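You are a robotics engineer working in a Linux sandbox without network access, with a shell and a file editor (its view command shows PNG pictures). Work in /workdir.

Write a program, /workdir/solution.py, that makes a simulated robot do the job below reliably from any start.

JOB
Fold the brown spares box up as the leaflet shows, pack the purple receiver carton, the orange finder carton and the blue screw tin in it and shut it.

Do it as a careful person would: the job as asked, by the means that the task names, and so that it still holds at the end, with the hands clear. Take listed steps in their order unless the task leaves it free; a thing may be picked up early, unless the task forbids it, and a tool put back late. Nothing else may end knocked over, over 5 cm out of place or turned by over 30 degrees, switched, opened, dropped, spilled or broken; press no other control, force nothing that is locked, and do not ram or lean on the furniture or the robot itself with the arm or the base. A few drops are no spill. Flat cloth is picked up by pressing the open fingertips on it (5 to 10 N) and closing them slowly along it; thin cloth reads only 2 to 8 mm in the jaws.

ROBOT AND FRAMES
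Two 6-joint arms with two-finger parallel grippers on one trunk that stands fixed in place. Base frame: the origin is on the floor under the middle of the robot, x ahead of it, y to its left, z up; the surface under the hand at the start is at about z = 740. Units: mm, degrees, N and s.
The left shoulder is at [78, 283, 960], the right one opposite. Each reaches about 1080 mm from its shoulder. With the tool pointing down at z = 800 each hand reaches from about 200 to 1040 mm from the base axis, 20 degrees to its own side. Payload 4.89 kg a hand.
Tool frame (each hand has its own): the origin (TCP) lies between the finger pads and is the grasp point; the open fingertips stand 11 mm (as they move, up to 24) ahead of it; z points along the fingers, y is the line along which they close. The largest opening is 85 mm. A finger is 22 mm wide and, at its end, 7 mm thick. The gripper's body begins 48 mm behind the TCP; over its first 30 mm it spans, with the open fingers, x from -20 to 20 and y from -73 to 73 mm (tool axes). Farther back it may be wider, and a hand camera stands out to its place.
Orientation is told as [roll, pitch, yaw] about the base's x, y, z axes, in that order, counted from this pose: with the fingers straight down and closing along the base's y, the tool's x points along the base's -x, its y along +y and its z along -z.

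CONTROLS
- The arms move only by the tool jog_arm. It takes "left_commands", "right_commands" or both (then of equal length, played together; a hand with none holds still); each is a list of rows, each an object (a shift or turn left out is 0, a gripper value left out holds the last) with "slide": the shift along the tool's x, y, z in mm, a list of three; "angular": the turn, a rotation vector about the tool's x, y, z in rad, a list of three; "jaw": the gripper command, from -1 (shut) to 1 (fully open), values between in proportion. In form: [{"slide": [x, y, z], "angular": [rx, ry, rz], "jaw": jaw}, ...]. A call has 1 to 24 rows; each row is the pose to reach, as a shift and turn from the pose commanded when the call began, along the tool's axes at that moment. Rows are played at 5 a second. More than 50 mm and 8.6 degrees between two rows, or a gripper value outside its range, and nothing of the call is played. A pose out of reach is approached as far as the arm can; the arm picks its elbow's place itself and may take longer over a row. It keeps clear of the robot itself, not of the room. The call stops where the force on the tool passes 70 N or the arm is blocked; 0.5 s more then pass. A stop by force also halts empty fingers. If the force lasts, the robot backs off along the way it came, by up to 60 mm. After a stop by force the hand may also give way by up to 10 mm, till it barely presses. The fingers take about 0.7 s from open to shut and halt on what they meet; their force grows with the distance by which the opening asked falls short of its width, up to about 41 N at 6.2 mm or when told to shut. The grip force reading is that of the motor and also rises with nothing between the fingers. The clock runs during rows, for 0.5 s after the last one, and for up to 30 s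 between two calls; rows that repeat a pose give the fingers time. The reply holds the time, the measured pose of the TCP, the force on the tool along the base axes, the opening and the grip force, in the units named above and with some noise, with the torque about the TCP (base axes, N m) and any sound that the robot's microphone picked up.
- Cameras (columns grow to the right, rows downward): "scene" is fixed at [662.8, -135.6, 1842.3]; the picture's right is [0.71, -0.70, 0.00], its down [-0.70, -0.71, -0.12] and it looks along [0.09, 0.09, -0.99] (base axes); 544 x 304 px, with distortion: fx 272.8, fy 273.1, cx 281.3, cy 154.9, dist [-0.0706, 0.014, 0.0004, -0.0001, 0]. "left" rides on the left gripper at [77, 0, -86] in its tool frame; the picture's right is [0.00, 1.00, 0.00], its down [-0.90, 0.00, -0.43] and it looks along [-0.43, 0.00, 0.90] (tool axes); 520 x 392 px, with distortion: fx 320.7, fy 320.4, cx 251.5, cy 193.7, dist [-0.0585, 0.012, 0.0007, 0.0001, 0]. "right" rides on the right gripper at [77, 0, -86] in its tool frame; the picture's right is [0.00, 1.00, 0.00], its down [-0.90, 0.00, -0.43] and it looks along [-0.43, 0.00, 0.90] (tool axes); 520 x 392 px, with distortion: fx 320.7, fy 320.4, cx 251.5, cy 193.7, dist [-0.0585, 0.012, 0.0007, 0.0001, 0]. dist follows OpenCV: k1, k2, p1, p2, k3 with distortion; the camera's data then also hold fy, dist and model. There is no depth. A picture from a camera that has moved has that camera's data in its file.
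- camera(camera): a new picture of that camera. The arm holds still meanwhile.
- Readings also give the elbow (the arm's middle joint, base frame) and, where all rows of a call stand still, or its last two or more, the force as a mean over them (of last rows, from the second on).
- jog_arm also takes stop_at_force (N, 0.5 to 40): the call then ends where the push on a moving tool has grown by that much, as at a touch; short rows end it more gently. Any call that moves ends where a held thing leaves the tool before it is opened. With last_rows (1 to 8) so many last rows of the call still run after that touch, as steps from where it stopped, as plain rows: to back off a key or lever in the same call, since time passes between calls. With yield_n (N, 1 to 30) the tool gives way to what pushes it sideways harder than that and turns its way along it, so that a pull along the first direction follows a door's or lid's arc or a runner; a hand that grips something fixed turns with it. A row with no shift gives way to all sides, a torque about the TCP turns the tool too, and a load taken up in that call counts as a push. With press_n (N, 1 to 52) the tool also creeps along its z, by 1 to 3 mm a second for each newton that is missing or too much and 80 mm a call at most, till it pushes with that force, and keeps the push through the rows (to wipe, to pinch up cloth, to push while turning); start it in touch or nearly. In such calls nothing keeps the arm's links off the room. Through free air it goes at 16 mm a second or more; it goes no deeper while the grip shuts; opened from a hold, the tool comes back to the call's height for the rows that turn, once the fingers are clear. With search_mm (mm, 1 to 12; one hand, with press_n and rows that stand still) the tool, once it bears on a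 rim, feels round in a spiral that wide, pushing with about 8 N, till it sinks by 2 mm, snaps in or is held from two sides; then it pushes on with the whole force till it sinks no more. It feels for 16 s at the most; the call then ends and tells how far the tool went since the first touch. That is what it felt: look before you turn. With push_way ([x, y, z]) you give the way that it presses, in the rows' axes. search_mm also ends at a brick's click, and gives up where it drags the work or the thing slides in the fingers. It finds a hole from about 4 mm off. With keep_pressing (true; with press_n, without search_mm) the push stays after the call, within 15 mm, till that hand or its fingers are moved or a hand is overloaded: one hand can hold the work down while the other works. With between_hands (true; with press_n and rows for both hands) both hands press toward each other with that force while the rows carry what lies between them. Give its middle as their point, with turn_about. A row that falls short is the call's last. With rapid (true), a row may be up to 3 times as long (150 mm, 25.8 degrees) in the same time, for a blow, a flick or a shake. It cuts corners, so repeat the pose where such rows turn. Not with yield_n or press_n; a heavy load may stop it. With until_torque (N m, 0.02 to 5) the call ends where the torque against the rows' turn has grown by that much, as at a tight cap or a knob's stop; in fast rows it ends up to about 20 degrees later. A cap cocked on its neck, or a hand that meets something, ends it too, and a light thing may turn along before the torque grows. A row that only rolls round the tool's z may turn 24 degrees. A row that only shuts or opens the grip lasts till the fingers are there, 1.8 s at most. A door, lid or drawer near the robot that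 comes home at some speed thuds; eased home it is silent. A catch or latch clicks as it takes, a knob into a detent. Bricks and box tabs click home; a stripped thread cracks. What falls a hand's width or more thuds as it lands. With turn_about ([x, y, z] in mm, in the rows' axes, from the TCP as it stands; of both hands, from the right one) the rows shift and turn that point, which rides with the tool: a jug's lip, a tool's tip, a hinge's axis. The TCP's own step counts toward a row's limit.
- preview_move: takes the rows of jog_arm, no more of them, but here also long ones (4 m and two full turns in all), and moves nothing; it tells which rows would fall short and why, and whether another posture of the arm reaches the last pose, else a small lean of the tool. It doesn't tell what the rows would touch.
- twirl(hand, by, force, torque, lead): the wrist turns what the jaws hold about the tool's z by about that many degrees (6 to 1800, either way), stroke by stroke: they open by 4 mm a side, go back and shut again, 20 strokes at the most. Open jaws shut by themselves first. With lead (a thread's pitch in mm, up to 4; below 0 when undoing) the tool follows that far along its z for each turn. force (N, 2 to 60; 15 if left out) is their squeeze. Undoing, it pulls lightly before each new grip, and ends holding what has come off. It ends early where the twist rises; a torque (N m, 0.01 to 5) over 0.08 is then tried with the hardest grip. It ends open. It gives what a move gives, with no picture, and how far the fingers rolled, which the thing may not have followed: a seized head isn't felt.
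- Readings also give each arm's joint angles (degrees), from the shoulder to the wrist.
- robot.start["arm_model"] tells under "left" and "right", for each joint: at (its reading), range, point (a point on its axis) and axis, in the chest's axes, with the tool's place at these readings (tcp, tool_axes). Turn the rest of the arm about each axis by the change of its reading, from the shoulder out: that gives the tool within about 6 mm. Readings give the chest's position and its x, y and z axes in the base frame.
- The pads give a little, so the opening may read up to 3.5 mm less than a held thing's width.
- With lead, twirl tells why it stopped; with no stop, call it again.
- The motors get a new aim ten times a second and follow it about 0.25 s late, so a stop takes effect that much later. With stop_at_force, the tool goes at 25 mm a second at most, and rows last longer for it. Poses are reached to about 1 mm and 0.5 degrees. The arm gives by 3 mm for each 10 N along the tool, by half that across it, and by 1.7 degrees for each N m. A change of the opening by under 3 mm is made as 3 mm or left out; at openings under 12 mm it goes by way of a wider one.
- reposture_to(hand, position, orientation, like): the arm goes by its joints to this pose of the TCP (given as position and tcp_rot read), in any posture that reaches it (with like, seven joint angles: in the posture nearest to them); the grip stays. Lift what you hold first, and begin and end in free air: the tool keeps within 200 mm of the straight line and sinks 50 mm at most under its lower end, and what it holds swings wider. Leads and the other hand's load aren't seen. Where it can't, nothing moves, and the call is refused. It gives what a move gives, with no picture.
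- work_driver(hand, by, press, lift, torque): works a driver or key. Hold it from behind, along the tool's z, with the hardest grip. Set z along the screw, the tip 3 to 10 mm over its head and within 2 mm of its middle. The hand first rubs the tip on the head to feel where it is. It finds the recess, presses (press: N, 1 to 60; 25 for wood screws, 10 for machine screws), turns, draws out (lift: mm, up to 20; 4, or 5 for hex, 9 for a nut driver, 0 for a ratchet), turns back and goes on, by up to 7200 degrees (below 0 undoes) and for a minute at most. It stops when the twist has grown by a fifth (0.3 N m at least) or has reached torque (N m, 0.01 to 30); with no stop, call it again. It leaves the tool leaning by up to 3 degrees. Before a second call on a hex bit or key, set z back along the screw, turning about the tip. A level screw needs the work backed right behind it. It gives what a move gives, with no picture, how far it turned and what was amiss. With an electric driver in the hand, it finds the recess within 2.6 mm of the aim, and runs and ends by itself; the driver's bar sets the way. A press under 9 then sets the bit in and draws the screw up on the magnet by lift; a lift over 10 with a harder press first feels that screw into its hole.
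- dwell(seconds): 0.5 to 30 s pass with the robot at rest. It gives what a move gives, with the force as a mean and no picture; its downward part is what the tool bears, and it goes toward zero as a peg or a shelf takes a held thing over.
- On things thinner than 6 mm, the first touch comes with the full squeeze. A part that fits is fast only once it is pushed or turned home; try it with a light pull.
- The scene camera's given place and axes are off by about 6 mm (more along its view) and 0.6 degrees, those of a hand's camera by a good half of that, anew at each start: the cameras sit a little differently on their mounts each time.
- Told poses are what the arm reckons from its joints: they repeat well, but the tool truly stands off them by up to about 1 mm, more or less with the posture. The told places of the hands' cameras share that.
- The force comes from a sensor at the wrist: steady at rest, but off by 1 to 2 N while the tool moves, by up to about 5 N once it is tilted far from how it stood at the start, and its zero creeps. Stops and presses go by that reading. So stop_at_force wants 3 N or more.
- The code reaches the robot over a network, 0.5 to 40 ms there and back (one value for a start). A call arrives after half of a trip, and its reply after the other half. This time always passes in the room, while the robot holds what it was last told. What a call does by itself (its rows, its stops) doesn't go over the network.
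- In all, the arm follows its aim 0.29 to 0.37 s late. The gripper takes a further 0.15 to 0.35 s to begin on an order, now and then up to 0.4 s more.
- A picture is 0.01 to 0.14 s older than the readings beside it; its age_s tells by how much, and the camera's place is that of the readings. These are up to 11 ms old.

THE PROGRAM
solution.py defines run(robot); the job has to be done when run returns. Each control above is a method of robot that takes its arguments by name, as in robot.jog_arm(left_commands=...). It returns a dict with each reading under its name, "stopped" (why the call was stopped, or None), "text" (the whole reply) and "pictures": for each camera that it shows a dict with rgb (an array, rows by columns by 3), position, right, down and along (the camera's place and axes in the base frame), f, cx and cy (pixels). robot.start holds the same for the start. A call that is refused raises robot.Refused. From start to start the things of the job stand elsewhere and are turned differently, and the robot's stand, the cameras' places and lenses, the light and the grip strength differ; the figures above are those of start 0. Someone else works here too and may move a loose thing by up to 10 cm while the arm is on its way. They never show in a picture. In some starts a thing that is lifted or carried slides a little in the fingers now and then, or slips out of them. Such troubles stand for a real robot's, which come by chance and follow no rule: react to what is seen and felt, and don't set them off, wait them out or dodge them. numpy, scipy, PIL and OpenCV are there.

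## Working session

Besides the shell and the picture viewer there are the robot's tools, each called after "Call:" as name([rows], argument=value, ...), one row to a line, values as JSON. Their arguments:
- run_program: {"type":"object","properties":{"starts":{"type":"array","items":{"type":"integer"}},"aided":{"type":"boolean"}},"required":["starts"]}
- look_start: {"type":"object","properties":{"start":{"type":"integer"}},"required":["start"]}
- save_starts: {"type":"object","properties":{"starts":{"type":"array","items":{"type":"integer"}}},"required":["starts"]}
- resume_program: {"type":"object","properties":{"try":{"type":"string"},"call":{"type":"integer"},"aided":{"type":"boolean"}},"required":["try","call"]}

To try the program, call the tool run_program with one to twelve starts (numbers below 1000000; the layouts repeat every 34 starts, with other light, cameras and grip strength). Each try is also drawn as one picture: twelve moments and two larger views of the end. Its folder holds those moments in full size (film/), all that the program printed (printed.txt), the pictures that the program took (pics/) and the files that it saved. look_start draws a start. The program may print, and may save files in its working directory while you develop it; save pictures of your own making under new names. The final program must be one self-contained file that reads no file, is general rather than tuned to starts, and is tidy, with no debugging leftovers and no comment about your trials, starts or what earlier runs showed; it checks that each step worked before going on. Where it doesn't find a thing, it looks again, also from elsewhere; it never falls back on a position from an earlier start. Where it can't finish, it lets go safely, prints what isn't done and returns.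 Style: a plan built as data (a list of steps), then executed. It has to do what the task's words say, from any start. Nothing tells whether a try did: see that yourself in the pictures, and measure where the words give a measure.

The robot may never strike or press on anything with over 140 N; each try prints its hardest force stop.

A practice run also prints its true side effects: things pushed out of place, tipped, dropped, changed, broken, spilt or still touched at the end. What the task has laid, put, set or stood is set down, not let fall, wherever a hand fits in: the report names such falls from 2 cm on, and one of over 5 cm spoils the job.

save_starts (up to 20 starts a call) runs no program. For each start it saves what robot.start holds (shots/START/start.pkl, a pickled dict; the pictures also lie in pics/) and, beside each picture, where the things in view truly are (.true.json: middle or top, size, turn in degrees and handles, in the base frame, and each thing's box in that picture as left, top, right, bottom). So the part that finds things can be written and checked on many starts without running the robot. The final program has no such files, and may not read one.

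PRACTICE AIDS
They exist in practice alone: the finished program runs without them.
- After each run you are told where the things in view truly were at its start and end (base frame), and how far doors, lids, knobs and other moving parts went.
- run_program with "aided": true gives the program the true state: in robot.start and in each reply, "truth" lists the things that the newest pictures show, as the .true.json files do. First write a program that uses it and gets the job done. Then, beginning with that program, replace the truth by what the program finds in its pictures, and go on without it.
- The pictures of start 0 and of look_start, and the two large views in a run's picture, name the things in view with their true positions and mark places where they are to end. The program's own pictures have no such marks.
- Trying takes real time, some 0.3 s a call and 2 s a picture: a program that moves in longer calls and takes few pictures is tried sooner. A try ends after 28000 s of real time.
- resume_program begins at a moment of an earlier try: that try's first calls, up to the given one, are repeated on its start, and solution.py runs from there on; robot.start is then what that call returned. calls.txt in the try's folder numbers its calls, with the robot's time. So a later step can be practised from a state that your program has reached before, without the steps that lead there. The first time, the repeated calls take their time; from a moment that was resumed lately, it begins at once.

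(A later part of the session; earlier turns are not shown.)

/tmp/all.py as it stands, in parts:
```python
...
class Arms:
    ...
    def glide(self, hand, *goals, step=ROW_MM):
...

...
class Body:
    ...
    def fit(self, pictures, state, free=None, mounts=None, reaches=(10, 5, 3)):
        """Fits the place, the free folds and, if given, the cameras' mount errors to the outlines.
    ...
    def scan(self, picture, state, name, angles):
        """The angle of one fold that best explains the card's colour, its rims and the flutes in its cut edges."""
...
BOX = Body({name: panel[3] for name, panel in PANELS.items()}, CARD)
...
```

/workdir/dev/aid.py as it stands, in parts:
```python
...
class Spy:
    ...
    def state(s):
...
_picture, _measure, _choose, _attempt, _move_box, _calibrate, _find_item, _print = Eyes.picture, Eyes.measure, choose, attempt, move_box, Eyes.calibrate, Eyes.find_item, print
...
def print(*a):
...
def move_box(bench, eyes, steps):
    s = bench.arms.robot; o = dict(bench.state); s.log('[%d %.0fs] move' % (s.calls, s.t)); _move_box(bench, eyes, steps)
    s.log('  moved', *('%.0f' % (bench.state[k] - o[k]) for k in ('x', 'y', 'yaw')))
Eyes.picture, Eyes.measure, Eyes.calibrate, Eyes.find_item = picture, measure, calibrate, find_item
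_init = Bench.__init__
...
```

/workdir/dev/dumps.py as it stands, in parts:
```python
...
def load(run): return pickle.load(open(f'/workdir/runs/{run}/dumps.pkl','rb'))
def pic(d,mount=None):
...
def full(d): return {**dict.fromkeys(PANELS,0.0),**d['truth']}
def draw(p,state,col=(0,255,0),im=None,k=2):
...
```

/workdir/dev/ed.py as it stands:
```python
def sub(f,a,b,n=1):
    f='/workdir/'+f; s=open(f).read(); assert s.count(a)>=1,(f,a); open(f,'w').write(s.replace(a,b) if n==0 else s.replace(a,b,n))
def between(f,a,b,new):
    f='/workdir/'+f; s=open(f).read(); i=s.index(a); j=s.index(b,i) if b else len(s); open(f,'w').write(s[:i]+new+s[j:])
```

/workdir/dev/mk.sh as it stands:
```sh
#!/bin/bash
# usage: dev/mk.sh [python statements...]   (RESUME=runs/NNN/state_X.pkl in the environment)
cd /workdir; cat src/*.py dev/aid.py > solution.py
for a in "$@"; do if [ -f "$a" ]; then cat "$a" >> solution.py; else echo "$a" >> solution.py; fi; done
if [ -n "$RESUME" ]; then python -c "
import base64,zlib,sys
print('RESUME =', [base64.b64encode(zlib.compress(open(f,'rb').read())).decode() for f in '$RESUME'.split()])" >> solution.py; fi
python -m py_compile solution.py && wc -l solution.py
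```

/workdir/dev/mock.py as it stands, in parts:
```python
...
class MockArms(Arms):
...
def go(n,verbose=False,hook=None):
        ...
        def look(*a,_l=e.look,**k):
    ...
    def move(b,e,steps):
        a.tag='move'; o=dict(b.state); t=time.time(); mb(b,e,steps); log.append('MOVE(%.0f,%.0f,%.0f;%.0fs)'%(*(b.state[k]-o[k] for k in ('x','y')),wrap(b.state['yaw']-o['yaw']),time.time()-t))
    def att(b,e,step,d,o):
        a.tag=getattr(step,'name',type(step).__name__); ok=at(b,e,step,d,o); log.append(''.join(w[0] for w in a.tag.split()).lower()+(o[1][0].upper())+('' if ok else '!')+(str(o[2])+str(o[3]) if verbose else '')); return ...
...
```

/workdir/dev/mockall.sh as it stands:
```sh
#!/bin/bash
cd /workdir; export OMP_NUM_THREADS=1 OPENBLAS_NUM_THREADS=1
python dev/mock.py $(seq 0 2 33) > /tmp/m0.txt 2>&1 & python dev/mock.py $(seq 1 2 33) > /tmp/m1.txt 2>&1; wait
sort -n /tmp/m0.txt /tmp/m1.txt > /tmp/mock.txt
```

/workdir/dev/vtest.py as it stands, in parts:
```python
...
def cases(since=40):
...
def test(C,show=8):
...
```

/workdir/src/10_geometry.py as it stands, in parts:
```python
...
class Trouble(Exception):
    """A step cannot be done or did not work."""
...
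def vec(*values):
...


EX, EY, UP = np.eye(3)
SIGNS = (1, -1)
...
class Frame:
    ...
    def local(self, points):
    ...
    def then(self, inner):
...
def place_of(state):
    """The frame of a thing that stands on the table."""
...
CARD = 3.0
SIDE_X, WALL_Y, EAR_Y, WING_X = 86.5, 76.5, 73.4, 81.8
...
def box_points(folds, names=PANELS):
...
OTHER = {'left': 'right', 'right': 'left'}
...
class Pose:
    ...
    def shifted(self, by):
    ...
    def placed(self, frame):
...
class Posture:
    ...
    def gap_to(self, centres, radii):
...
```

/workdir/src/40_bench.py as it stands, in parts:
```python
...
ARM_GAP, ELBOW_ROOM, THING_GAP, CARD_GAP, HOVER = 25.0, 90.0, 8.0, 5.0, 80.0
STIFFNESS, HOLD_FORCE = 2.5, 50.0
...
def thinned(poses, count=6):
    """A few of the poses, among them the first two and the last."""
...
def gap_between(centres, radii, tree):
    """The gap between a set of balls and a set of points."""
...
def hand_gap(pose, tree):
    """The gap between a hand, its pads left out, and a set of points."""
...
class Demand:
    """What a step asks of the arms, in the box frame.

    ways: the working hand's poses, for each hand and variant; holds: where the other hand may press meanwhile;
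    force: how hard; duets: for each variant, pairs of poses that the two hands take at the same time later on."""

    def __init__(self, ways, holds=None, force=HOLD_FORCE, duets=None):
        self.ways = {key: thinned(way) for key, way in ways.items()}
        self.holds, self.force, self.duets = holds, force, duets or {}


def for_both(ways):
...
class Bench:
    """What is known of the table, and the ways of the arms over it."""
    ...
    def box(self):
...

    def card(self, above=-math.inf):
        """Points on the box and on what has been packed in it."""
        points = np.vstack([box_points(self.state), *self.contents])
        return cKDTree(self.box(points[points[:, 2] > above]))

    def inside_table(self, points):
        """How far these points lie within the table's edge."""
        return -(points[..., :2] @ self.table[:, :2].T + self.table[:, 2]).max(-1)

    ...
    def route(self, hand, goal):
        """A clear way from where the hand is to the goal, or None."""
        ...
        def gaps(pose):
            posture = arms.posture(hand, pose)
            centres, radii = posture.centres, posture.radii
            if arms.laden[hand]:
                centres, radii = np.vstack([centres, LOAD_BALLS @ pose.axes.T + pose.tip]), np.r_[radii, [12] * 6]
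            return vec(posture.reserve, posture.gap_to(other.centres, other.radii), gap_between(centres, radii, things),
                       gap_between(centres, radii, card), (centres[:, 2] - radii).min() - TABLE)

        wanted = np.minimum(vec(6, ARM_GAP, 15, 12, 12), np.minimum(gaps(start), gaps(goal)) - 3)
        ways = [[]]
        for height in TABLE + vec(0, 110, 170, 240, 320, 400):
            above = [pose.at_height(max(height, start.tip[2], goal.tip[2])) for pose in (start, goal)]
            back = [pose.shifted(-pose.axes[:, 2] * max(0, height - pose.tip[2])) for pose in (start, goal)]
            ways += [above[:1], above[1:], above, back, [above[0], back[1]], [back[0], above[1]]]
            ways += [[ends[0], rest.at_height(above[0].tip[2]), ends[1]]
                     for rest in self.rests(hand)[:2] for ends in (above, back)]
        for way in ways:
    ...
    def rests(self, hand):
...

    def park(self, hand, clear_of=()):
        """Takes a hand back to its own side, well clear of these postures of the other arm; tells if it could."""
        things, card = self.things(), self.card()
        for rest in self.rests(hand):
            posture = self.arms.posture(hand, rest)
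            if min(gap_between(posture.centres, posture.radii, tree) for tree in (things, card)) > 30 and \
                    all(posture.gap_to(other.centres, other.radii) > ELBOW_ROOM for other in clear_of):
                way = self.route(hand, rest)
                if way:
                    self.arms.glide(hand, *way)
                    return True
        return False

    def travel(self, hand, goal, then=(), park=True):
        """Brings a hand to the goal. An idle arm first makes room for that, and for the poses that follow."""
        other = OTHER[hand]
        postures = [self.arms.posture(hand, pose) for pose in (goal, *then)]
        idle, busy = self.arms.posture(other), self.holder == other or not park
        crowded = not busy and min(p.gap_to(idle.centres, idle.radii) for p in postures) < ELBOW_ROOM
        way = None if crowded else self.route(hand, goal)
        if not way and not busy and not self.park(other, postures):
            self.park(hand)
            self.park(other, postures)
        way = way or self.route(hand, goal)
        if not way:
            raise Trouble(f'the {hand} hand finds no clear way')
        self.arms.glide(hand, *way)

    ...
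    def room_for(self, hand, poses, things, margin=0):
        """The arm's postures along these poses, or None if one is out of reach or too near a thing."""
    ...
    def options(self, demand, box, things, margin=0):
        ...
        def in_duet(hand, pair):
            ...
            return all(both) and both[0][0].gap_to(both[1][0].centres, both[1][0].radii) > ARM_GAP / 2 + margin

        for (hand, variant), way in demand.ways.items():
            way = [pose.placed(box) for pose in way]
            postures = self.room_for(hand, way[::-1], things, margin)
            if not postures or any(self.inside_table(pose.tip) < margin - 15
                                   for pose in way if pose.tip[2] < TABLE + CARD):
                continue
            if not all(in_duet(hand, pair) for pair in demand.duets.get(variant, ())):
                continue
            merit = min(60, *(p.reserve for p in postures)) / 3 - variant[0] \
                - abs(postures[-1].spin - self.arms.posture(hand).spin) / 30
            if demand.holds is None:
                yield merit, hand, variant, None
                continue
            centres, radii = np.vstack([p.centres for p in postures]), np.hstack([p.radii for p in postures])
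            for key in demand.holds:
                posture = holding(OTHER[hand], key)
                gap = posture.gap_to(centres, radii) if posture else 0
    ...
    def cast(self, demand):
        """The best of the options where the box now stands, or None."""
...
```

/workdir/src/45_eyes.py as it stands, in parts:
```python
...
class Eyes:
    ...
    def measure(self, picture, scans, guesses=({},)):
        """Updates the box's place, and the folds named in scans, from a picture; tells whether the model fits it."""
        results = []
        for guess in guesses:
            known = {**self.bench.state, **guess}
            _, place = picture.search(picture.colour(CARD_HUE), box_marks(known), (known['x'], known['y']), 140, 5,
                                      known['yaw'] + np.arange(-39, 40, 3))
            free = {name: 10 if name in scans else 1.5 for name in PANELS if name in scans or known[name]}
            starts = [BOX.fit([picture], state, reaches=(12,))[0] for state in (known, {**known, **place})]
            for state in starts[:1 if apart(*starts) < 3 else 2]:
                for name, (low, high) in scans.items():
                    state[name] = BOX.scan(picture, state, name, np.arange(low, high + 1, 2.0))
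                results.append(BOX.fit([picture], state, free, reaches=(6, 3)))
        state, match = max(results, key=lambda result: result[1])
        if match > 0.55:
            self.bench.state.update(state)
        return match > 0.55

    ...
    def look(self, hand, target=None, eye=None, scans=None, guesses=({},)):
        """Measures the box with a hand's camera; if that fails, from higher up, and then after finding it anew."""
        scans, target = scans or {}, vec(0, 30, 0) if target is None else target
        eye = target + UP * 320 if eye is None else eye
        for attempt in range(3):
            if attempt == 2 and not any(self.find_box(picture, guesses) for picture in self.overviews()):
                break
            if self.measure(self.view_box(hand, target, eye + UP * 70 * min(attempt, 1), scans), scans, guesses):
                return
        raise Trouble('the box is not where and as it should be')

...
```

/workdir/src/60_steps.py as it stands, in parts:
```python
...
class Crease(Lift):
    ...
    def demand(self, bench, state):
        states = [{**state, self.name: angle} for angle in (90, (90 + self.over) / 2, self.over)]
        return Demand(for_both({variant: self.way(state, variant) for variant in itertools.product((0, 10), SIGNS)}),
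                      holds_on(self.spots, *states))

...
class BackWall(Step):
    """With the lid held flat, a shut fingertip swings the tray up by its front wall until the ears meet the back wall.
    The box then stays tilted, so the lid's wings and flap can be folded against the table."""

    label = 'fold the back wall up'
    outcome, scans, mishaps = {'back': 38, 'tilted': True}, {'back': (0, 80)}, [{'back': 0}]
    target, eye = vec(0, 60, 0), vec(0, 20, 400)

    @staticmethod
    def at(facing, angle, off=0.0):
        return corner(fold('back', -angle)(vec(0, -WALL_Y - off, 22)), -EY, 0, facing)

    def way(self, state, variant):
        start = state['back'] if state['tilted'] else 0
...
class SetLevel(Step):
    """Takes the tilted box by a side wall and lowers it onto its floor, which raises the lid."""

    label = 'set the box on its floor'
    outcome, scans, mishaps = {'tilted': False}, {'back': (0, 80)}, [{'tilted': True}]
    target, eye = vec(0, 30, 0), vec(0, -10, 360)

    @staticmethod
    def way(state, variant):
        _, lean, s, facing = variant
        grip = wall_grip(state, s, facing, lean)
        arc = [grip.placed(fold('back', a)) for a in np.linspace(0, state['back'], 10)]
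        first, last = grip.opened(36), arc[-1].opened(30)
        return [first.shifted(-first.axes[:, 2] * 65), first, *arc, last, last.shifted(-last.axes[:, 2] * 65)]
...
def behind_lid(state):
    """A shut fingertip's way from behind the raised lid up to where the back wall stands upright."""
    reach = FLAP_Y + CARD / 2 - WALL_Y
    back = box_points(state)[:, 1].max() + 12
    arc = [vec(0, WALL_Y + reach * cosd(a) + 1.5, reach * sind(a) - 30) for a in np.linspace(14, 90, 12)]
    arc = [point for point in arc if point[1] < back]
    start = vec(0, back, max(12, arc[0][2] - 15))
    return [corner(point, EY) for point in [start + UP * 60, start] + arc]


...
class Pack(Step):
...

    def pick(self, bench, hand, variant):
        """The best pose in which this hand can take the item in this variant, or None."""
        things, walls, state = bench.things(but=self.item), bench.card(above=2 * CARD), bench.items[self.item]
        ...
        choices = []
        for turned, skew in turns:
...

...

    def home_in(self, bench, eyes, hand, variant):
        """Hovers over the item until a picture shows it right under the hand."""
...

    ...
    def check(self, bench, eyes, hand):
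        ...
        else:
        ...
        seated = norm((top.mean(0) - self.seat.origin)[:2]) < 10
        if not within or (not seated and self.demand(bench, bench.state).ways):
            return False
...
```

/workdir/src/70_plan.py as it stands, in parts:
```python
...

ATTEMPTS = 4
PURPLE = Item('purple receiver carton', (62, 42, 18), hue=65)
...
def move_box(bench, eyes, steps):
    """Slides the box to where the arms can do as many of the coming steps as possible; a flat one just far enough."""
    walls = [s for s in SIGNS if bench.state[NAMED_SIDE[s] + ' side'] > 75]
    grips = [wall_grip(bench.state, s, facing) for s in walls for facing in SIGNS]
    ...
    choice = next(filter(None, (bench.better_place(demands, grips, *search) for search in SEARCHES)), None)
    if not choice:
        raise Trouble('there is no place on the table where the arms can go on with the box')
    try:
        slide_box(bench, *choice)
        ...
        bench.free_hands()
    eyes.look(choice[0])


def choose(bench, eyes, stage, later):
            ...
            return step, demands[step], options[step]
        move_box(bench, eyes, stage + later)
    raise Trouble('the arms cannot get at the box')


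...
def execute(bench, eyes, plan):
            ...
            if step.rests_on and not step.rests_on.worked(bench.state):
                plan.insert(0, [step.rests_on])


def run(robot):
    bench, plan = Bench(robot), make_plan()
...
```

View /workdir/runs/069_start138/film.png

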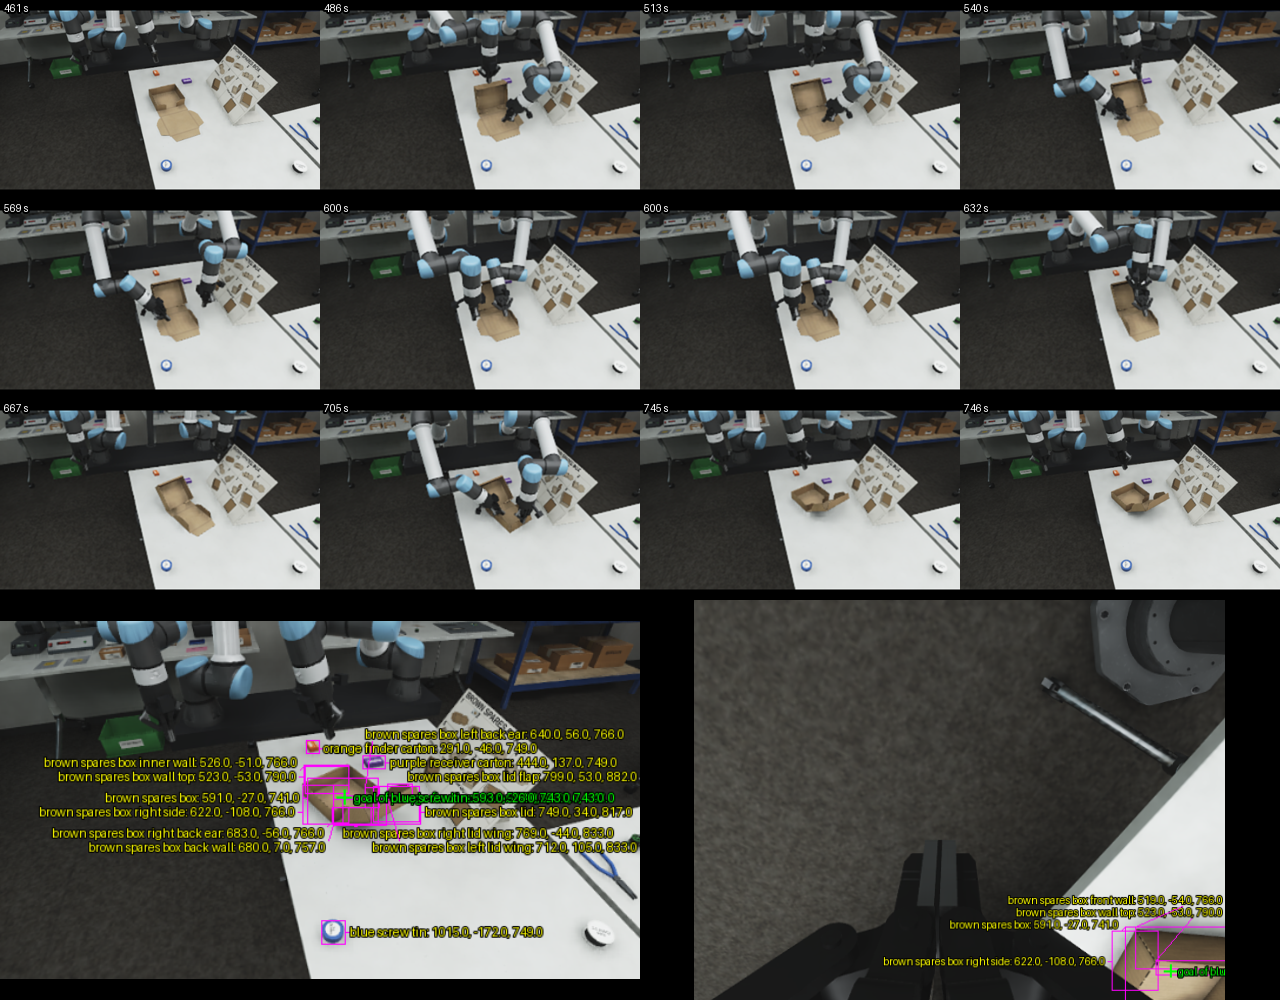

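```bash
cd /workdir && cat > /tmp/e.py <<'EOF'
from ed import *
sub('src/45_eyes.py', """        eye = target + UP * 320 if eye is None else eye
""", """        eye = target + UP * 320 if eye is None else eye
        if self.bench.state['back'] > 5 and not self.bench.contents:
            guesses = [{**guess, 'tilted': tilted} for guess in guesses for tilted in (False, True)]
""")
sub('src/60_steps.py', """    outcome, scans, mishaps = {'tilted': False}, {'back': (0, 80)}, [{'tilted': True}]
""", """    outcome, scans = {'tilted': False}, {'back': (0, 80)}
""")
sub('src/60_steps.py', "{'back': 38, 'tilted': True}", "{'back': 41, 'tilted': True}")
sub('src/60_steps.py', """        states = [{**state, self.name: angle} for angle in (90, (90 + self.over) / 2, self.over)]
""", """        states = [{**state, 'tilted': True, self.name: angle} for angle in (90, (90 + self.over) / 2, self.over)]
""")
EOF
PYTHONPATH=dev python /tmp/e.py; cat > /tmp/v.py <<'EOF'
from dumps import *
import types
ims=[]
for run,n in (('067_start146',40),('067_start146',41),('067_start150',44)):
    d=load(run)[n]; p=pic(d); u=[u for u in d['uses'] if u[0]=='measure'][0]
    im=draw(p,u[4]); ims.append(cv2.resize(im[60:720,150:900],None,fx=.7,fy=.7))
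    t=full(d); st={**u[4]}
    for lid in (80,84,88,92,96,100):
        s,m=BOX.fit([p],{**st,'lid':lid},{'back':1.5},reaches=(6,3)); print(lid,round(m,2),end='; ')
    print(BOX.scan(p,st,'lid',np.arange(0,101,2.)))
cv2.imwrite('/tmp/v.png',np.hstack(ims))
EOF
PYTHONPATH=dev:$PYTHONPATH python /tmp/v.py
```

```text
80 0.83; 84 0.86; 88 0.97; 92 0.99; 96 0.99; 100 0.99; 92.0
80 0.74; 84 0.8; 88 0.88; 92 0.91; 96 0.98; 100 0.98; 92.0
80 0.67; 84 0.71; 88 0.86; 92 0.84; 96 0.98; 100 0.98; 92.0
```

View /tmp/v.png

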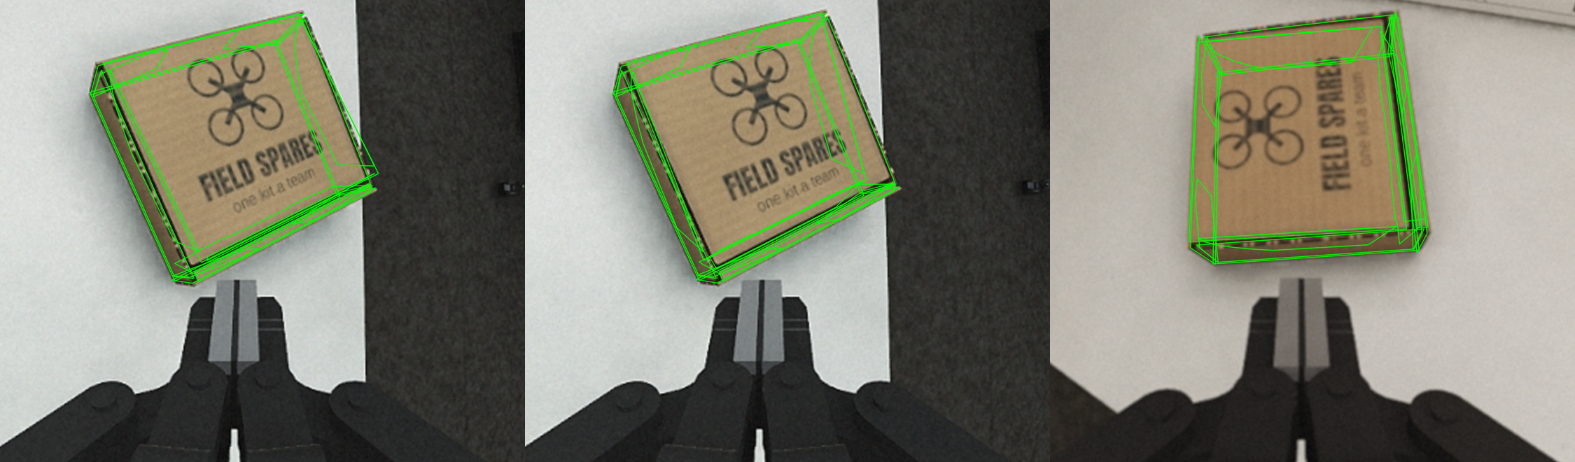

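```bash
cd /workdir && export OMP_NUM_THREADS=1 OPENBLAS_NUM_THREADS=1 && cat > /tmp/t.py <<'EOF'
from vtest import *
C=list(cases(66)); print(len(C)); test(C,6)
EOF
(PYTHONPATH=dev:$PYTHONPATH python /tmp/t.py > /tmp/t0.txt &) ; sleep 5; cat > /tmp/e.py <<'EOF'
from ed import *
sub('src/45_eyes.py', """                results.append(BOX.fit([picture], state, free, reaches=(6, 3)))
""", """                results.append(BOX.fit([picture], state, free, reaches=(6, 3)))
                if scans:
                    results.append(BOX.fit([picture], state, dict.fromkeys(free, 0.5), reaches=(6, 3)))
""")
EOF
PYTHONPATH=dev python /tmp/e.py; PYTHONPATH=dev:$PYTHONPATH python /tmp/t.py > /tmp/t1.txt; cat /tmp/t0.txt /tmp/t1.txt
```

```text
157
   {'side': '60:0.4', 'ear': '80:0.8', 'front': '31:0.6', 'flap': '11:1.1', 'wing': '22:0.7', 'back': '33:0.8', 'lid': '31:2.7'}
   066#14 right front ear 86/79; 066#21 left front ear 92/84; 066#18 right front ear 88/81; 066#12 right back ear 11/-31; 066#14 left front ear 90/83; 066#16 right front ear 89/82; 066#18 left back ear 91/83; 067#40 lid 85/93; 067#41 lid 102/93; 067#36 lid 8/-0
157
   {'side': '60:0.5', 'ear': '80:0.8', 'front': '31:0.6', 'flap': '11:1.4', 'wing': '22:0.5', 'back': '33:0.6', 'lid': '31:2.5'}
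   066#21 left front ear 92/84; 066#18 right front ear 88/81; 066#12 right back ear 11/-31; 066#16 right front ear 89/82; 066#18 left back ear 91/83; 067#42 lid 100/94; 067#42 lid 100/94; 067#43 lid 100/94; 067#41 lid 102/93; 067#36 lid 8/-0
```

```bash
cd /workdir && dev/mk.sh "OVERRIDE=False"; dev/mockall.sh; grep -c " OK " /tmp/mock.txt; grep -o MOVE /tmp/mock.txt | wc -l; sed -E 's/ sim.* i[LR] / /' /tmp/mock.txt | cut -c1-190
```

```text
2057 solution.py
33
62
0 (829 79 136) OK tR bL rwR fR MOVE(0,0,-30;1s) lwR sL pL pL pR sR  
1 (782 115 171) OK tL bL rwR MOVE(-30,0,-30;1s) fR lwR sL pL pL pR sR  
2 (595 -55 -85) OK tR bR lwL rwR MOVE(-30,30,15;1s) fL sL pL pL pR sL  
3 (786 7 -161) OK tR bL fR rwL lwR sR pL pL pR sR  
4 (795 51 158) OK tL bL fR lwR MOVE(0,0,15;1s) rwL sL pL pL pR sR  
5 (767 51 127) OK tR bL fR rwR lwL sR pL pL pR MOVE(0,0,15;0s) sR  
6 (716 19 -77) OK tL bR fL rwR MOVE(0,0,-45;1s) lwL sR pR pL pR sR  
7 (814 160 161) OK tR bL fR rwR lwR sR pL pL pR sR  
8 (829 34 6) OK tR bR fL lwL MOVE(0,30,15;1s) rwL sL pL pL pR sL  
9 (808 69 -164) OK tL bL rwR fR MOVE(0,0,-30;1s) lwR sL pL pL pR sR  
10 (643 32 -62) OK tL bR fL MOVE(-30,-30,0;1s) lwL rwR sL pL pL pR sL  
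11 (631 -30 -76) OK tL bL rwR MOVE(-60,0,-30;1s) lwL fR sL pR pR pR sR  {'SetLevel/park:787': (-10, 28, 33)}
12 (817 -22 149) OK tR bR lwR MOVE(0,30,30;1s) fR rwR sR pL pL pR sR  
13 (798 60 158) OK tR bL fR rwR lwR sR pL pL pR sR  
14 (750 70 92) FAIL there is no place on the table where the arms can go on with the box tR bL rwL fL MOVE(-60,-30,105;5s) lwL sR pR pR  
15 (825 254 -167) OK tL bL fR rwR MOVE(0,0,-30;1s) lwR sL pL pL pR sR  
16 (816 126 177) OK tL bL fR lwR MOVE(0,0,15;1s) rwL sR pL pL pR sR  
17 (567 -7 -96) OK tR bL lwL rwR MOVE(0,0,-15;1s) fR sL pR pR pR sR  
18 (785 82 179) OK tL bL fR lwR MOVE(30,0,0;1s) rwL sL pL pL pR sR  
19 (778 56 178) OK tR bL fR lwR MOVE(30,0,15;1s) rwR sL pL pL pR sR  
20 (756 31 22) OK tL bR fL lwR rwL sL pL pL pR sL  
21 (584 44 -111) OK tR bR lwL rwR MOVE(0,30,15;1s) fL sL pL pR pR sL  
22 (769 36 -161) OK tR bL rwR fR MOVE(0,0,-30;1s) lwR sR pL pL pR sR  
23 (782 -72 177) OK tR bL fR rwR lwR sR pL pL pR sR  
24 (786 -93 8) OK tL bR fL lwL rwL sL pL pL pR sL  
25 (829 86 177) OK tL bL fR rwR MOVE(0,60,-30;1s) lwR sL pL pL pL sR  
26 (799 124 175) OK tR bL rwR MOVE(0,-30,-30;1s) fR lwR sR pL pL pR sR  
27 (794 98 -165) OK tL bL rwR fR MOVE(0,30,-45;1s) lwR sL pL pL pL sR  
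28 (620 -1 -83) OK tR bL fR lwL rwR sL pR pR pR sR  
29 (633 -54 -124) OK tL bL lwL rwR MOVE(-150,60,0;1s) fL sL pR pL pR sL  
30 (736 30 117) OK tR bL fR MOVE(-30,30,15;2s) lwL rwR sL pR pR pR <shut the lid: the right hand finds no clear way> sR  
31 (825 -47 172) OK tR bL fR rwL lwR sR pL pL pR sR  
32 (784 19 8) OK tL bR fL rwL MOVE(0,0,-15;1s) lwL sR pL pL pR sL  
33 (622 -78 -120) OK tR bL fR lwR MOVE(0,60,15;1s) rwR sL pR pR pR sR  
```

```bash
cd /workdir && cat dev/plot.py | head -40; grep -E "^(14|30|11) " /tmp/mock.txt; sed -n 780,790p /tmp/all.py >/dev/null; cat src/*.py | sed -n 783,789p; cat dev/off.py
```

```text
# top view of what the planner knows when it fails
import sys; sys.path.insert(0,'/workdir/dev')
import mock; from mock import *
def draw(b):
    im=np.full((800,800,3),255,np.uint8)
    P=lambda p:(int(400-p[1]*0.55),int(790-p[0]*0.55))
    g=on_grid((650,0),80,10.,0).reshape(-1,3)
    for p in g[b.inside_table(g)>0]: cv2.circle(im,P(p),3,(225,225,225),-1)
    for n,pts in b.fixtures.items():
        for p in pts[::3]: cv2.circle(im,P(p),1,(0,0,200) if n=='clutter' else (0,150,0),-1)
    for it,st in b.items.items():
        for p in place_of(st)(it.points): cv2.circle(im,P(p),1,(200,0,200),-1)
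    for p in b.box(box_points(b.state)): cv2.circle(im,P(p),1,(30,90,150),-1)
    for s in b.arms.shoulder.values(): cv2.circle(im,P(s),8,(0,0,0),-1)
    return im
if __name__=='__main__':
    ims=[]
    for n in sys.argv[1:]:
        go(int(n),True); im=draw(G['B']); cv2.putText(im,n,(10,30),0,1,(0,0,0),2); ims.append(im[40:,:]if 0 else im)
    while len(ims)%3: ims.append(np.full_like(im,255))
    cv2.imwrite('/tmp/m.png',cv2.resize(np.vstack([np.hstack(ims[i:i+3]) for i in range(0,len(ims),3)]),None,fx=.66,fy=.66,interpolation=cv2.INTER_AREA))
11 (631 -30 -76) OK sim722 cpu13 pics44 lsL rsR rbeR lbeL lfeL rfeR fR iR tL bL rwR MOVE(-60,0,-30;1s) lwL fR sL pR pR pR sR  {'SetLevel/park:787': (-10, 28, 33)}
14 (750 70 92) FAIL there is no place on the table where the arms can go on with the box sim669 cpu41 pics42 lsR MOVE(0,-60,0;6s) rsL rbeL rfeL lbeR lfeR MOVE(-90,60,30;6s) fL iL tR bL rwL fL MOVE(-60,-30,105;5s) lwL sR pR pR  
30 (736 30 117) OK sim754 cpu24 pics48 lsR MOVE(-30,-60,-30;3s) rsL rfeL rbeL lfeR lbeR MOVE(-60,60,30;1s) fL MOVE(0,0,120;2s) iL tR bL fR MOVE(-30,30,15;2s) lwL rwR sL pR pR pR <shut the lid: the right hand finds no clear way> sR  
            if min(gap_between(posture.centres, posture.radii, tree) for tree in (things, card)) > 30 and \
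                    all(posture.gap_to(other.centres, other.radii) > ELBOW_ROOM for other in clear_of):
                way = self.route(hand, rest)
                if way:
                    self.arms.glide(hand, *way)
                    return True
        return False
import glob,json,pickle,time,sys
def boot(upto='99'):
    g={}
    exec(compile(''.join(open(f).read() for f in sorted(glob.glob('/workdir/src/*.py')) if f.split('/')[-1][:2]<=upto),'/tmp/all.py','exec'),g)
    open('/tmp/all.py','w').write(''.join(open(f).read() for f in sorted(glob.glob('/workdir/src/*.py')) if f.split('/')[-1][:2]<=upto))
    g['np'].set_printoptions(precision=2,suppress=True,linewidth=200)
    return g
def truth(s):
    T={}
    for f in glob.glob(f'/workdir/shots/{s}/pics/*.true.json'):
        for t in json.load(open(f))['things']: T[t['name']]=t
    return T
def startof(s): return pickle.load(open(f'/workdir/shots/{s}/start.pkl','rb'))
```

```bash
cd /workdir && PYTHONPATH=dev:$PYTHONPATH python dev/plot.py 14 2>&1 | tail -3 | cut -c1-300
```

```text
    raise Trouble('there is no place on the table where the arms can go on with the box')
Trouble: there is no place on the table where the arms can go on with the box
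14 (750 70 92) FAIL there is no place on the table where the arms can go on with the box sim669 cpu41 pics42 lsR(10, 1)((55, 0, 3.0), 42, 300, 1) MOVE(0,-60,0;6s) rsL(0, 1)((-35, -40, 3.0), 30, 210, 1) rbeL(0, 0)((-35, -40, 3.0), 30, 210, 1) rfeL(0, 0)((-35, 40, 3.0), 30, 150, 1) lbeR(0, 180)((55, -
```

View /tmp/m.png

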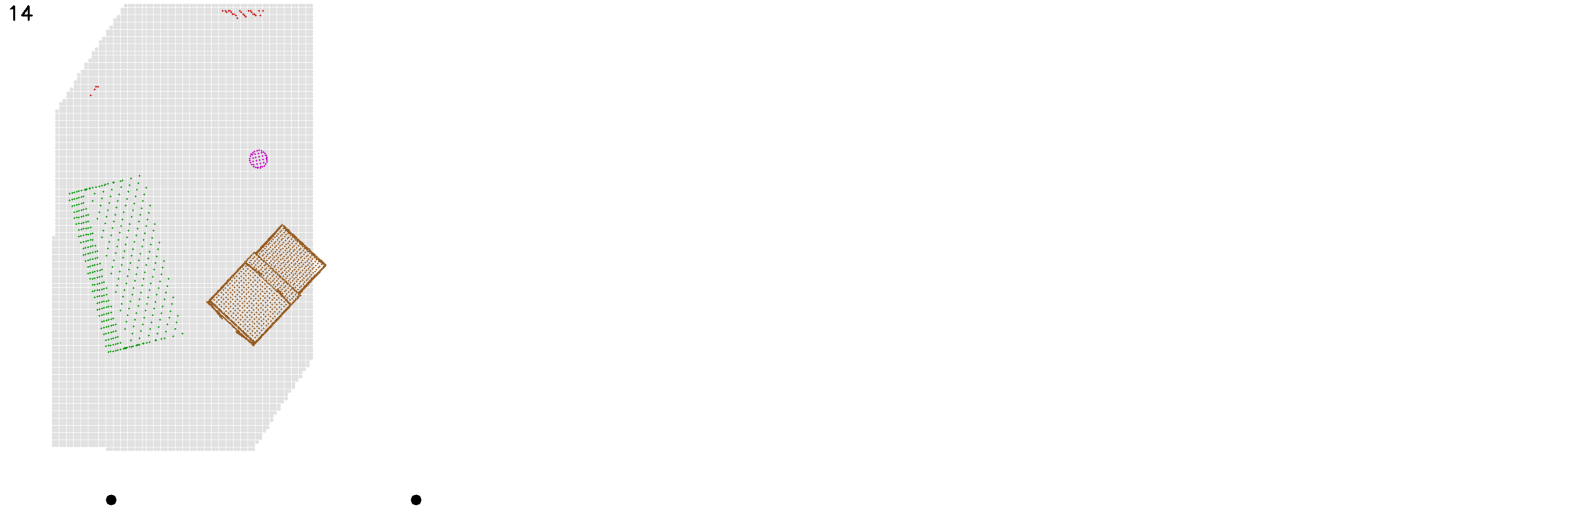

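```bash
cd /workdir && cat > /tmp/e.py <<'EOF'
from ed import *
between('src/60_steps.py', "    def pick(self, bench, hand, variant):", "    def home_in(", '''    def picks(self, bench, hand, variant):
        """The poses in which this hand can take the item in this variant, best first, each with the arm's posture."""
        things, state = bench.things(but=self.item), bench.items[self.item]
        in_box = (abs(bench.box.local(place_of(state).origin)[:2]) < (SIDE_X, WALL_Y)).all()
        grip = self.grip(variant, 12).shifted(UP * CARD) if in_box else self.grip(variant)
        seat = bench.arms.posture(hand, grip.placed(bench.box.then(self.seat)))
        turns = [(a, 0) for a in range(0, 360, 30)] if self.item.round else itertools.product((0, 180), (0, -15, 15))
        choices = []
        for turned, skew in turns:
            pose = grip.placed(place_of({**state, 'yaw': state['yaw'] + turned + skew}))
            low, high = bench.room_for(hand, [pose, pose.shifted(UP * 100)], things, margin=-4) or (None, None)
            if low and min(low.reserve, high.reserve) > 10:
                merit = min(low.reserve, high.reserve, 50) - abs(low.spin - seat.spin) / 10 - 4 * abs(skew)
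                choices.append((merit, pose, low))
        return [choice[1:] for choice in sorted(choices, key=lambda choice: -choice[0])]

    @staticmethod
    def walls(bench, state):
        """Points, in the box frame, on what stands up from the box's floor."""
        points = np.vstack([box_points(state), *bench.contents])
        return cKDTree(points[points[:, 2] > 2 * CARD])

    @staticmethod
    def first_clear(picks, walls, box):
        return next((pose for pose, arm in picks if gap_between(box.local(arm.centres), arm.radii, walls) > 0), None)

    def pick(self, bench, hand, variant):
        return self.first_clear(self.picks(bench, hand, variant), self.walls(bench, bench.state), bench.box)

    def demand(self, bench, state):
        ways, card, walls = {}, cKDTree(box_points(state)), self.walls(bench, state)
        for variant in itertools.product((0, 12, 20), SIGNS, SIGNS):
            pose = self.grip(variant, 10).placed(self.seat)
            if hand_gap(pose, card) > -2 and hand_gap(pose.shifted(UP * 65), card) > CARD_GAP:
                ways[variant] = [pose.shifted(UP * 65), pose]
        picks = {key: self.picks(bench, *key) for key in for_both(ways)}
        return Demand(for_both(ways), allows=lambda key, box: self.first_clear(picks[key], walls, box))

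''')
sub('src/60_steps.py', "self.demand(bench, bench.state).ways):", "bench.cast(self.demand(bench, bench.state))):")
sub('src/40_bench.py', '''    force: how hard; duets: for each variant, pairs of poses that the two hands take at the same time later on."""

    def __init__(self, ways, holds=None, force=HOLD_FORCE, duets=None):
        self.ways = {key: thinned(way) for key, way in ways.items()}
        self.holds, self.force, self.duets = holds, force, duets or {}
''', '''    force: how hard; duets: for each variant, pairs of poses that the two hands take at the same time later on;
    allows: a further test of a hand and variant, given the box's place."""

    def __init__(self, ways, holds=None, force=HOLD_FORCE, duets=None, allows=lambda key, box: True):
        self.ways = {key: thinned(way) for key, way in ways.items()}
        self.holds, self.force, self.duets, self.allows = holds, force, duets or {}, allows
''')
sub('src/40_bench.py', '''            if not all(in_duet(hand, pair) for pair in demand.duets.get(variant, ())):
                continue
''', '''            duets = demand.duets.get(variant, ())
            if not demand.allows((hand, variant), box) or not all(in_duet(hand, pair) for pair in duets):
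                continue
''')
between('src/40_bench.py', "    def card(self, above", "    def inside_table", '''    def card(self):
        """Points on the box and on what has been packed in it."""
        return cKDTree(self.box(np.vstack([box_points(self.state), *self.contents])))

''')
sub('src/40_bench.py', '''        wanted = np.minimum(''', '''        if gaps(goal)[1] < ARM_GAP / 3:
            return None
        wanted = np.minimum(''')
between('src/40_bench.py', "    def park(self, hand", "    def travel(", '''    def park(self, hand, clear_of=()):
        """Takes a hand back to its own side, clear of these postures of the other arm; tells if it could."""
        things, card = self.things(), self.card()
        for room, rest in itertools.product((ELBOW_ROOM, ARM_GAP), self.rests(hand)):
            posture = self.arms.posture(hand, rest)
            if min(gap_between(posture.centres, posture.radii, tree) for tree in (things, card)) > 30 and \\
                    all(posture.gap_to(other.centres, other.radii) > room for other in clear_of):
                way = self.route(hand, rest)
                if way:
                    self.arms.glide(hand, *way)
                    return True
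        return False

''')
EOF
PYTHONPATH=dev python /tmp/e.py && awk 'length>120{print FILENAME": "FNR": "length}' src/*.py; export OMP_NUM_THREADS=1 OPENBLAS_NUM_THREADS=1; python dev/mock.py 14 & python dev/mock.py 11 30; wait
```

```text
11 (631 -30 -76) OK sim727 cpu15 pics44 lsL rsR rbeR lbeL lfeL rfeR fR iR tL bL rwR MOVE(-60,0,-30;1s) lwL fR sL pR pR pR sR  
14 (750 70 92) OK sim740 cpu25 pics46 lsR MOVE(0,-60,0;6s) rsL rbeL rfeL lbeR lfeR MOVE(-90,60,30;6s) fL iL tR bL rwL fL MOVE(0,30,0;1s) lwL sL pL pL pL sR  
30 (736 30 117) OK sim754 cpu21 pics48 lsR MOVE(-30,-60,-30;3s) rsL rfeL rbeL lfeR lbeR MOVE(-60,60,30;1s) fL MOVE(0,0,120;2s) iL tR bL fR MOVE(-30,30,15;1s) lwL rwR sL pR pR pR <shut the lid: the right hand finds no clear way> sR  
```

```bash
cd /workdir && export OMP_NUM_THREADS=1 OPENBLAS_NUM_THREADS=1; cat > /tmp/t.py <<'EOF'
import mock; from mock import *
old=Bench.travel
def tr(s,hand,goal,then=(),park=True):
    try: return old(s,hand,goal,then,park)
    except Trouble:
        traceback.print_stack(limit=4); a=s.arms; o=a.posture(OTHER[hand])
        print(hand,s.holder,s.hold_key,s.state['x'],s.state['y'],s.state['yaw'])
        for n,p in (('start',a.aim[hand]),('goal',goal)):
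            q=a.posture(hand,p); print(n,p.tip,p.axes[:,2],q.reserve,q.spin,q.gap_to(o.centres,o.radii),gap_between(q.centres,q.radii,s.card()),gap_between(q.centres,q.radii,s.things()))
        print('other',a.aim[OTHER[hand]].tip,a.aim[OTHER[hand]].axes[:,2]); raise
Bench.travel=tr
go(30)
EOF
PYTHONPATH=dev:$PYTHONPATH python /tmp/t.py 2>&1 | cut -c1-200
```

```text
  File "/tmp/all.py", line 1671, in perform
    self.push_over(bench, hand, tuck[0])
  File "/tmp/all.py", line 1653, in push_over
    self.approach(bench, hand, way)
  File "/tmp/all.py", line 1217, in approach
    bench.travel(hand, way[0], way[1:])
  File "/tmp/t.py", line 6, in tr
    traceback.print_stack(limit=4); a=s.arms; o=a.posture(OTHER[hand])
right left ((0, -72.5, 51), 45, 270, 1) 616.0 60.0 -108.00000000000001
start [640.11 101.76 965.12] [-0.12 -0.21 -0.97] 30.655332686525867 25.177789506493568 113.3254076285846 168.5761480298056 178.08666493871422
goal [847.94 -15.36 883.1 ] [ 0.  0. -1.] 18.98255326218282 143.52719147294016 236.56194748836606 13.432838210298371 302.2861599821955
other [554.45  80.   796.78] [ 0.67 -0.22 -0.71]
30 (736 30 117) OK sim754 cpu21 pics48 lsR MOVE(-30,-60,-30;3s) rsL rfeL rbeL lfeR lbeR MOVE(-60,60,30;1s) fL MOVE(0,0,120;2s) iL tR bL fR MOVE(-30,30,15;1s) lwL rwR sL pR pR pR <shut the lid: the rig
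```

```bash
cd /workdir && cat > /tmp/e.py <<'EOF'
from ed import *
sub('src/60_steps.py', """    back = box_points(state)[:, 1].max() + 12
""", """    _, back, top = box_points(state).max(0) + 12
""")
sub('src/60_steps.py', "for point in [start + UP * 60, start] + arc]", "for point in [vec(0, back, top + 5), start] + arc]")
sub('src/70_plan.py', """    if not choice:
        raise Trouble('there is no place on the table where the arms can go on with the box')
""", """    if not choice:
        return False
""")
sub('src/70_plan.py', """    eyes.look(choice[0])
""", """    eyes.look(choice[0])
    return True
""")
sub('src/70_plan.py', '''    """Slides the box to where the arms can do as many of the coming steps as possible; a flat one just far enough."""
''', '''    """Slides the box to where the arms can do as many of the coming steps as possible, a flat one just far enough.

    Tells whether there is such a place."""
''')
sub('src/70_plan.py', """        move_box(bench, eyes, stage + later)
    raise Trouble('the arms cannot get at the box')
""", """        if not move_box(bench, eyes, stage + later):
            break
    raise Trouble('there is no place on the table where the arms can go on with the box')
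""")
sub('src/70_plan.py', """                plan.insert(0, [step.rests_on])
""", """                plan.insert(0, [step.rests_on])
            elif failures[step] == ATTEMPTS - 2:
                move_box(bench, eyes, sum(plan, []))
""")
sub('src/70_plan.py', "ATTEMPTS = 4", "ATTEMPTS = 5")
sub('dev/aid.py', "move' % (s.calls, s.t)); _move_box(bench, eyes, steps)", "move' % (s.calls, s.t)); ok = _move_box(bench, eyes, steps)")
sub('dev/aid.py', "for k in ('x', 'y', 'yaw')))\nEyes", "for k in ('x', 'y', 'yaw'))); return ok\nEyes")
sub('dev/mock.py', "t=time.time(); mb(b,e,steps);", "t=time.time(); ok=mb(b,e,steps);")
sub('dev/mock.py', "time.time()-t))\n", "time.time()-t)); return ok\n")
EOF
PYTHONPATH=dev python /tmp/e.py && awk 'length>120{print FILENAME": "FNR": "length}' src/*.py; cat > dev/ms.sh <<'EOF'
#!/bin/bash
# summary of the last mock
echo "ok $(grep -c ' OK ' /tmp/mock.txt) moves $(grep -o MOVE /tmp/mock.txt | wc -l) moves before shut $(grep -cE 'MOVE\([^)]*\) s[LR] *$' /tmp/mock.txt)"; sed -E 's/<cal[^>]*>//g' /tmp/mock.txt | grep -E "FAIL|<|\{|Error|!" | cut -c1-330
EOF
chmod +x dev/ms.sh; dev/mockall.sh; dev/ms.sh
```

```text
ok 34 moves 62 moves before shut 1
```

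```bash
cd /workdir; cat src/70_plan.py | sed -n 45,145p; ls runs | tail -3; (SEED=1 timeout 560 dev/mockall.sh; dev/ms.sh)
```

```text
            arms.glide(hand, pose, step=14)
        else:
            arms.press(hand, 15, [pose.at_height(arms.aim[hand].tip[2])], step=12)
        bench.state.update(x=frame.origin[0], y=frame.origin[1], yaw=frame.yaw)
    if pinched:
        arms.glide(hand, *[path[-1].opened(30)] * 4)
    arms.lift_off(hand, 70)


def move_box(bench, eyes, steps):
    """Slides the box to where the arms can do as many of the coming steps as possible, a flat one just far enough.

    Tells whether there is such a place."""
    walls = [s for s in SIGNS if bench.state[NAMED_SIDE[s] + ' side'] > 75]
    grips = [wall_grip(bench.state, s, facing) for s in walls for facing in SIGNS]
    if not walls:
        grips = [Pose(vec(0, y, CARD), leaning(level(x)), 60) for y in (60, 0, 130) for x in (0, 90, 180, 270)]
    state, demands = dict(bench.state), []
    for step in steps if walls else steps[:1]:
        demands.append(step.demand(bench, state))
        state.update(step.outcome)
    choice = next(filter(None, (bench.better_place(demands, grips, *search) for search in SEARCHES)), None)
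    if not choice:
        return False
    try:
        slide_box(bench, *choice)
    except Trouble as trouble:
        print(f'move the box: {trouble}')
        bench.free_hands()
    eyes.look(choice[0])
    return True


def choose(bench, eyes, stage, later):
    """The step of this stage that the arms can do best, with its option; the box is moved if there is none."""
    for _ in range(ATTEMPTS):
        demands = {step: step.demand(bench, bench.state) for step in stage}
        options = {step: bench.cast(demand) for step, demand in demands.items()}
        possible = [step for step in stage if options[step]]
        if possible:
            step = max(possible, key=lambda step: options[step][0])
            return step, demands[step], options[step]
        if not move_box(bench, eyes, stage + later):
            break
    raise Trouble('there is no place on the table where the arms can go on with the box')


def attempt(bench, eyes, step, demand, option):
    """Does a step once, and tells whether it worked."""
    _, hand, variant, key = option
    try:
        if (bench.holder, bench.hold_key) != (key and OTHER[hand], key):
            planned = dict(bench.state)
            bench.let_go()
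            if key:
                bench.hold(OTHER[hand], key, demand.holds[key].placed(bench.box), demand.force)
            eyes.look(hand, step.target)
            if apart(bench.state, planned) > 12:
                bench.let_go()
                return False
        step.perform(bench, eyes, hand, variant)
    except Trouble as trouble:
        print(f'{step.label}: {trouble}')
        bench.free_hands()
    return step.check(bench, eyes, hand)


def execute(bench, eyes, plan):
    """Works through the plan and strikes out each step once it is seen to be done."""
    failures = collections.Counter()
    while plan:
        step, demand, option = choose(bench, eyes, plan[0], sum(plan[1:], []))
        if attempt(bench, eyes, step, demand, option):
            print(f'done: {step.label}')
            plan[0].remove(step)
            if not plan[0]:
                plan.pop(0)
        else:
            failures[step] += 1
            if failures[step] == ATTEMPTS:
                raise Trouble(f'cannot {step.label}')
            if step.rests_on and not step.rests_on.worked(bench.state):
                plan.insert(0, [step.rests_on])
            elif failures[step] == ATTEMPTS - 2:
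                move_box(bench, eyes, sum(plan, []))


def run(robot):
    bench, plan = Bench(robot), make_plan()
    eyes = Eyes(bench, [PURPLE, ORANGE, TIN])
    try:
        eyes.survey()
        execute(bench, eyes, plan)
        print('The box is folded, packed and shut.')
    except (Trouble, robot.Refused) as trouble:
        print(f'Stopped: {trouble}. Not done: ' + '; '.join(step.label for stage in plan for step in stage))
    with contextlib.suppress(Trouble, robot.Refused):
        bench.free_hands()
067_start150
068_start138
069_start138
ok 34 moves 61 moves before shut 1
15 (825 254 -167) OK sim763 cpu22 pics45  MOVE(-30,-1,-1;0s) lsL rsL rfeL lfeL MOVE(-62,1,30;9s) rbeR lbeL fL iL tL bL rwR MOVE(-31,-32,-45;1s) fR lwR sL pL pL <pack the blue screw tin: the right hand finds no clear way> pR sR  
```

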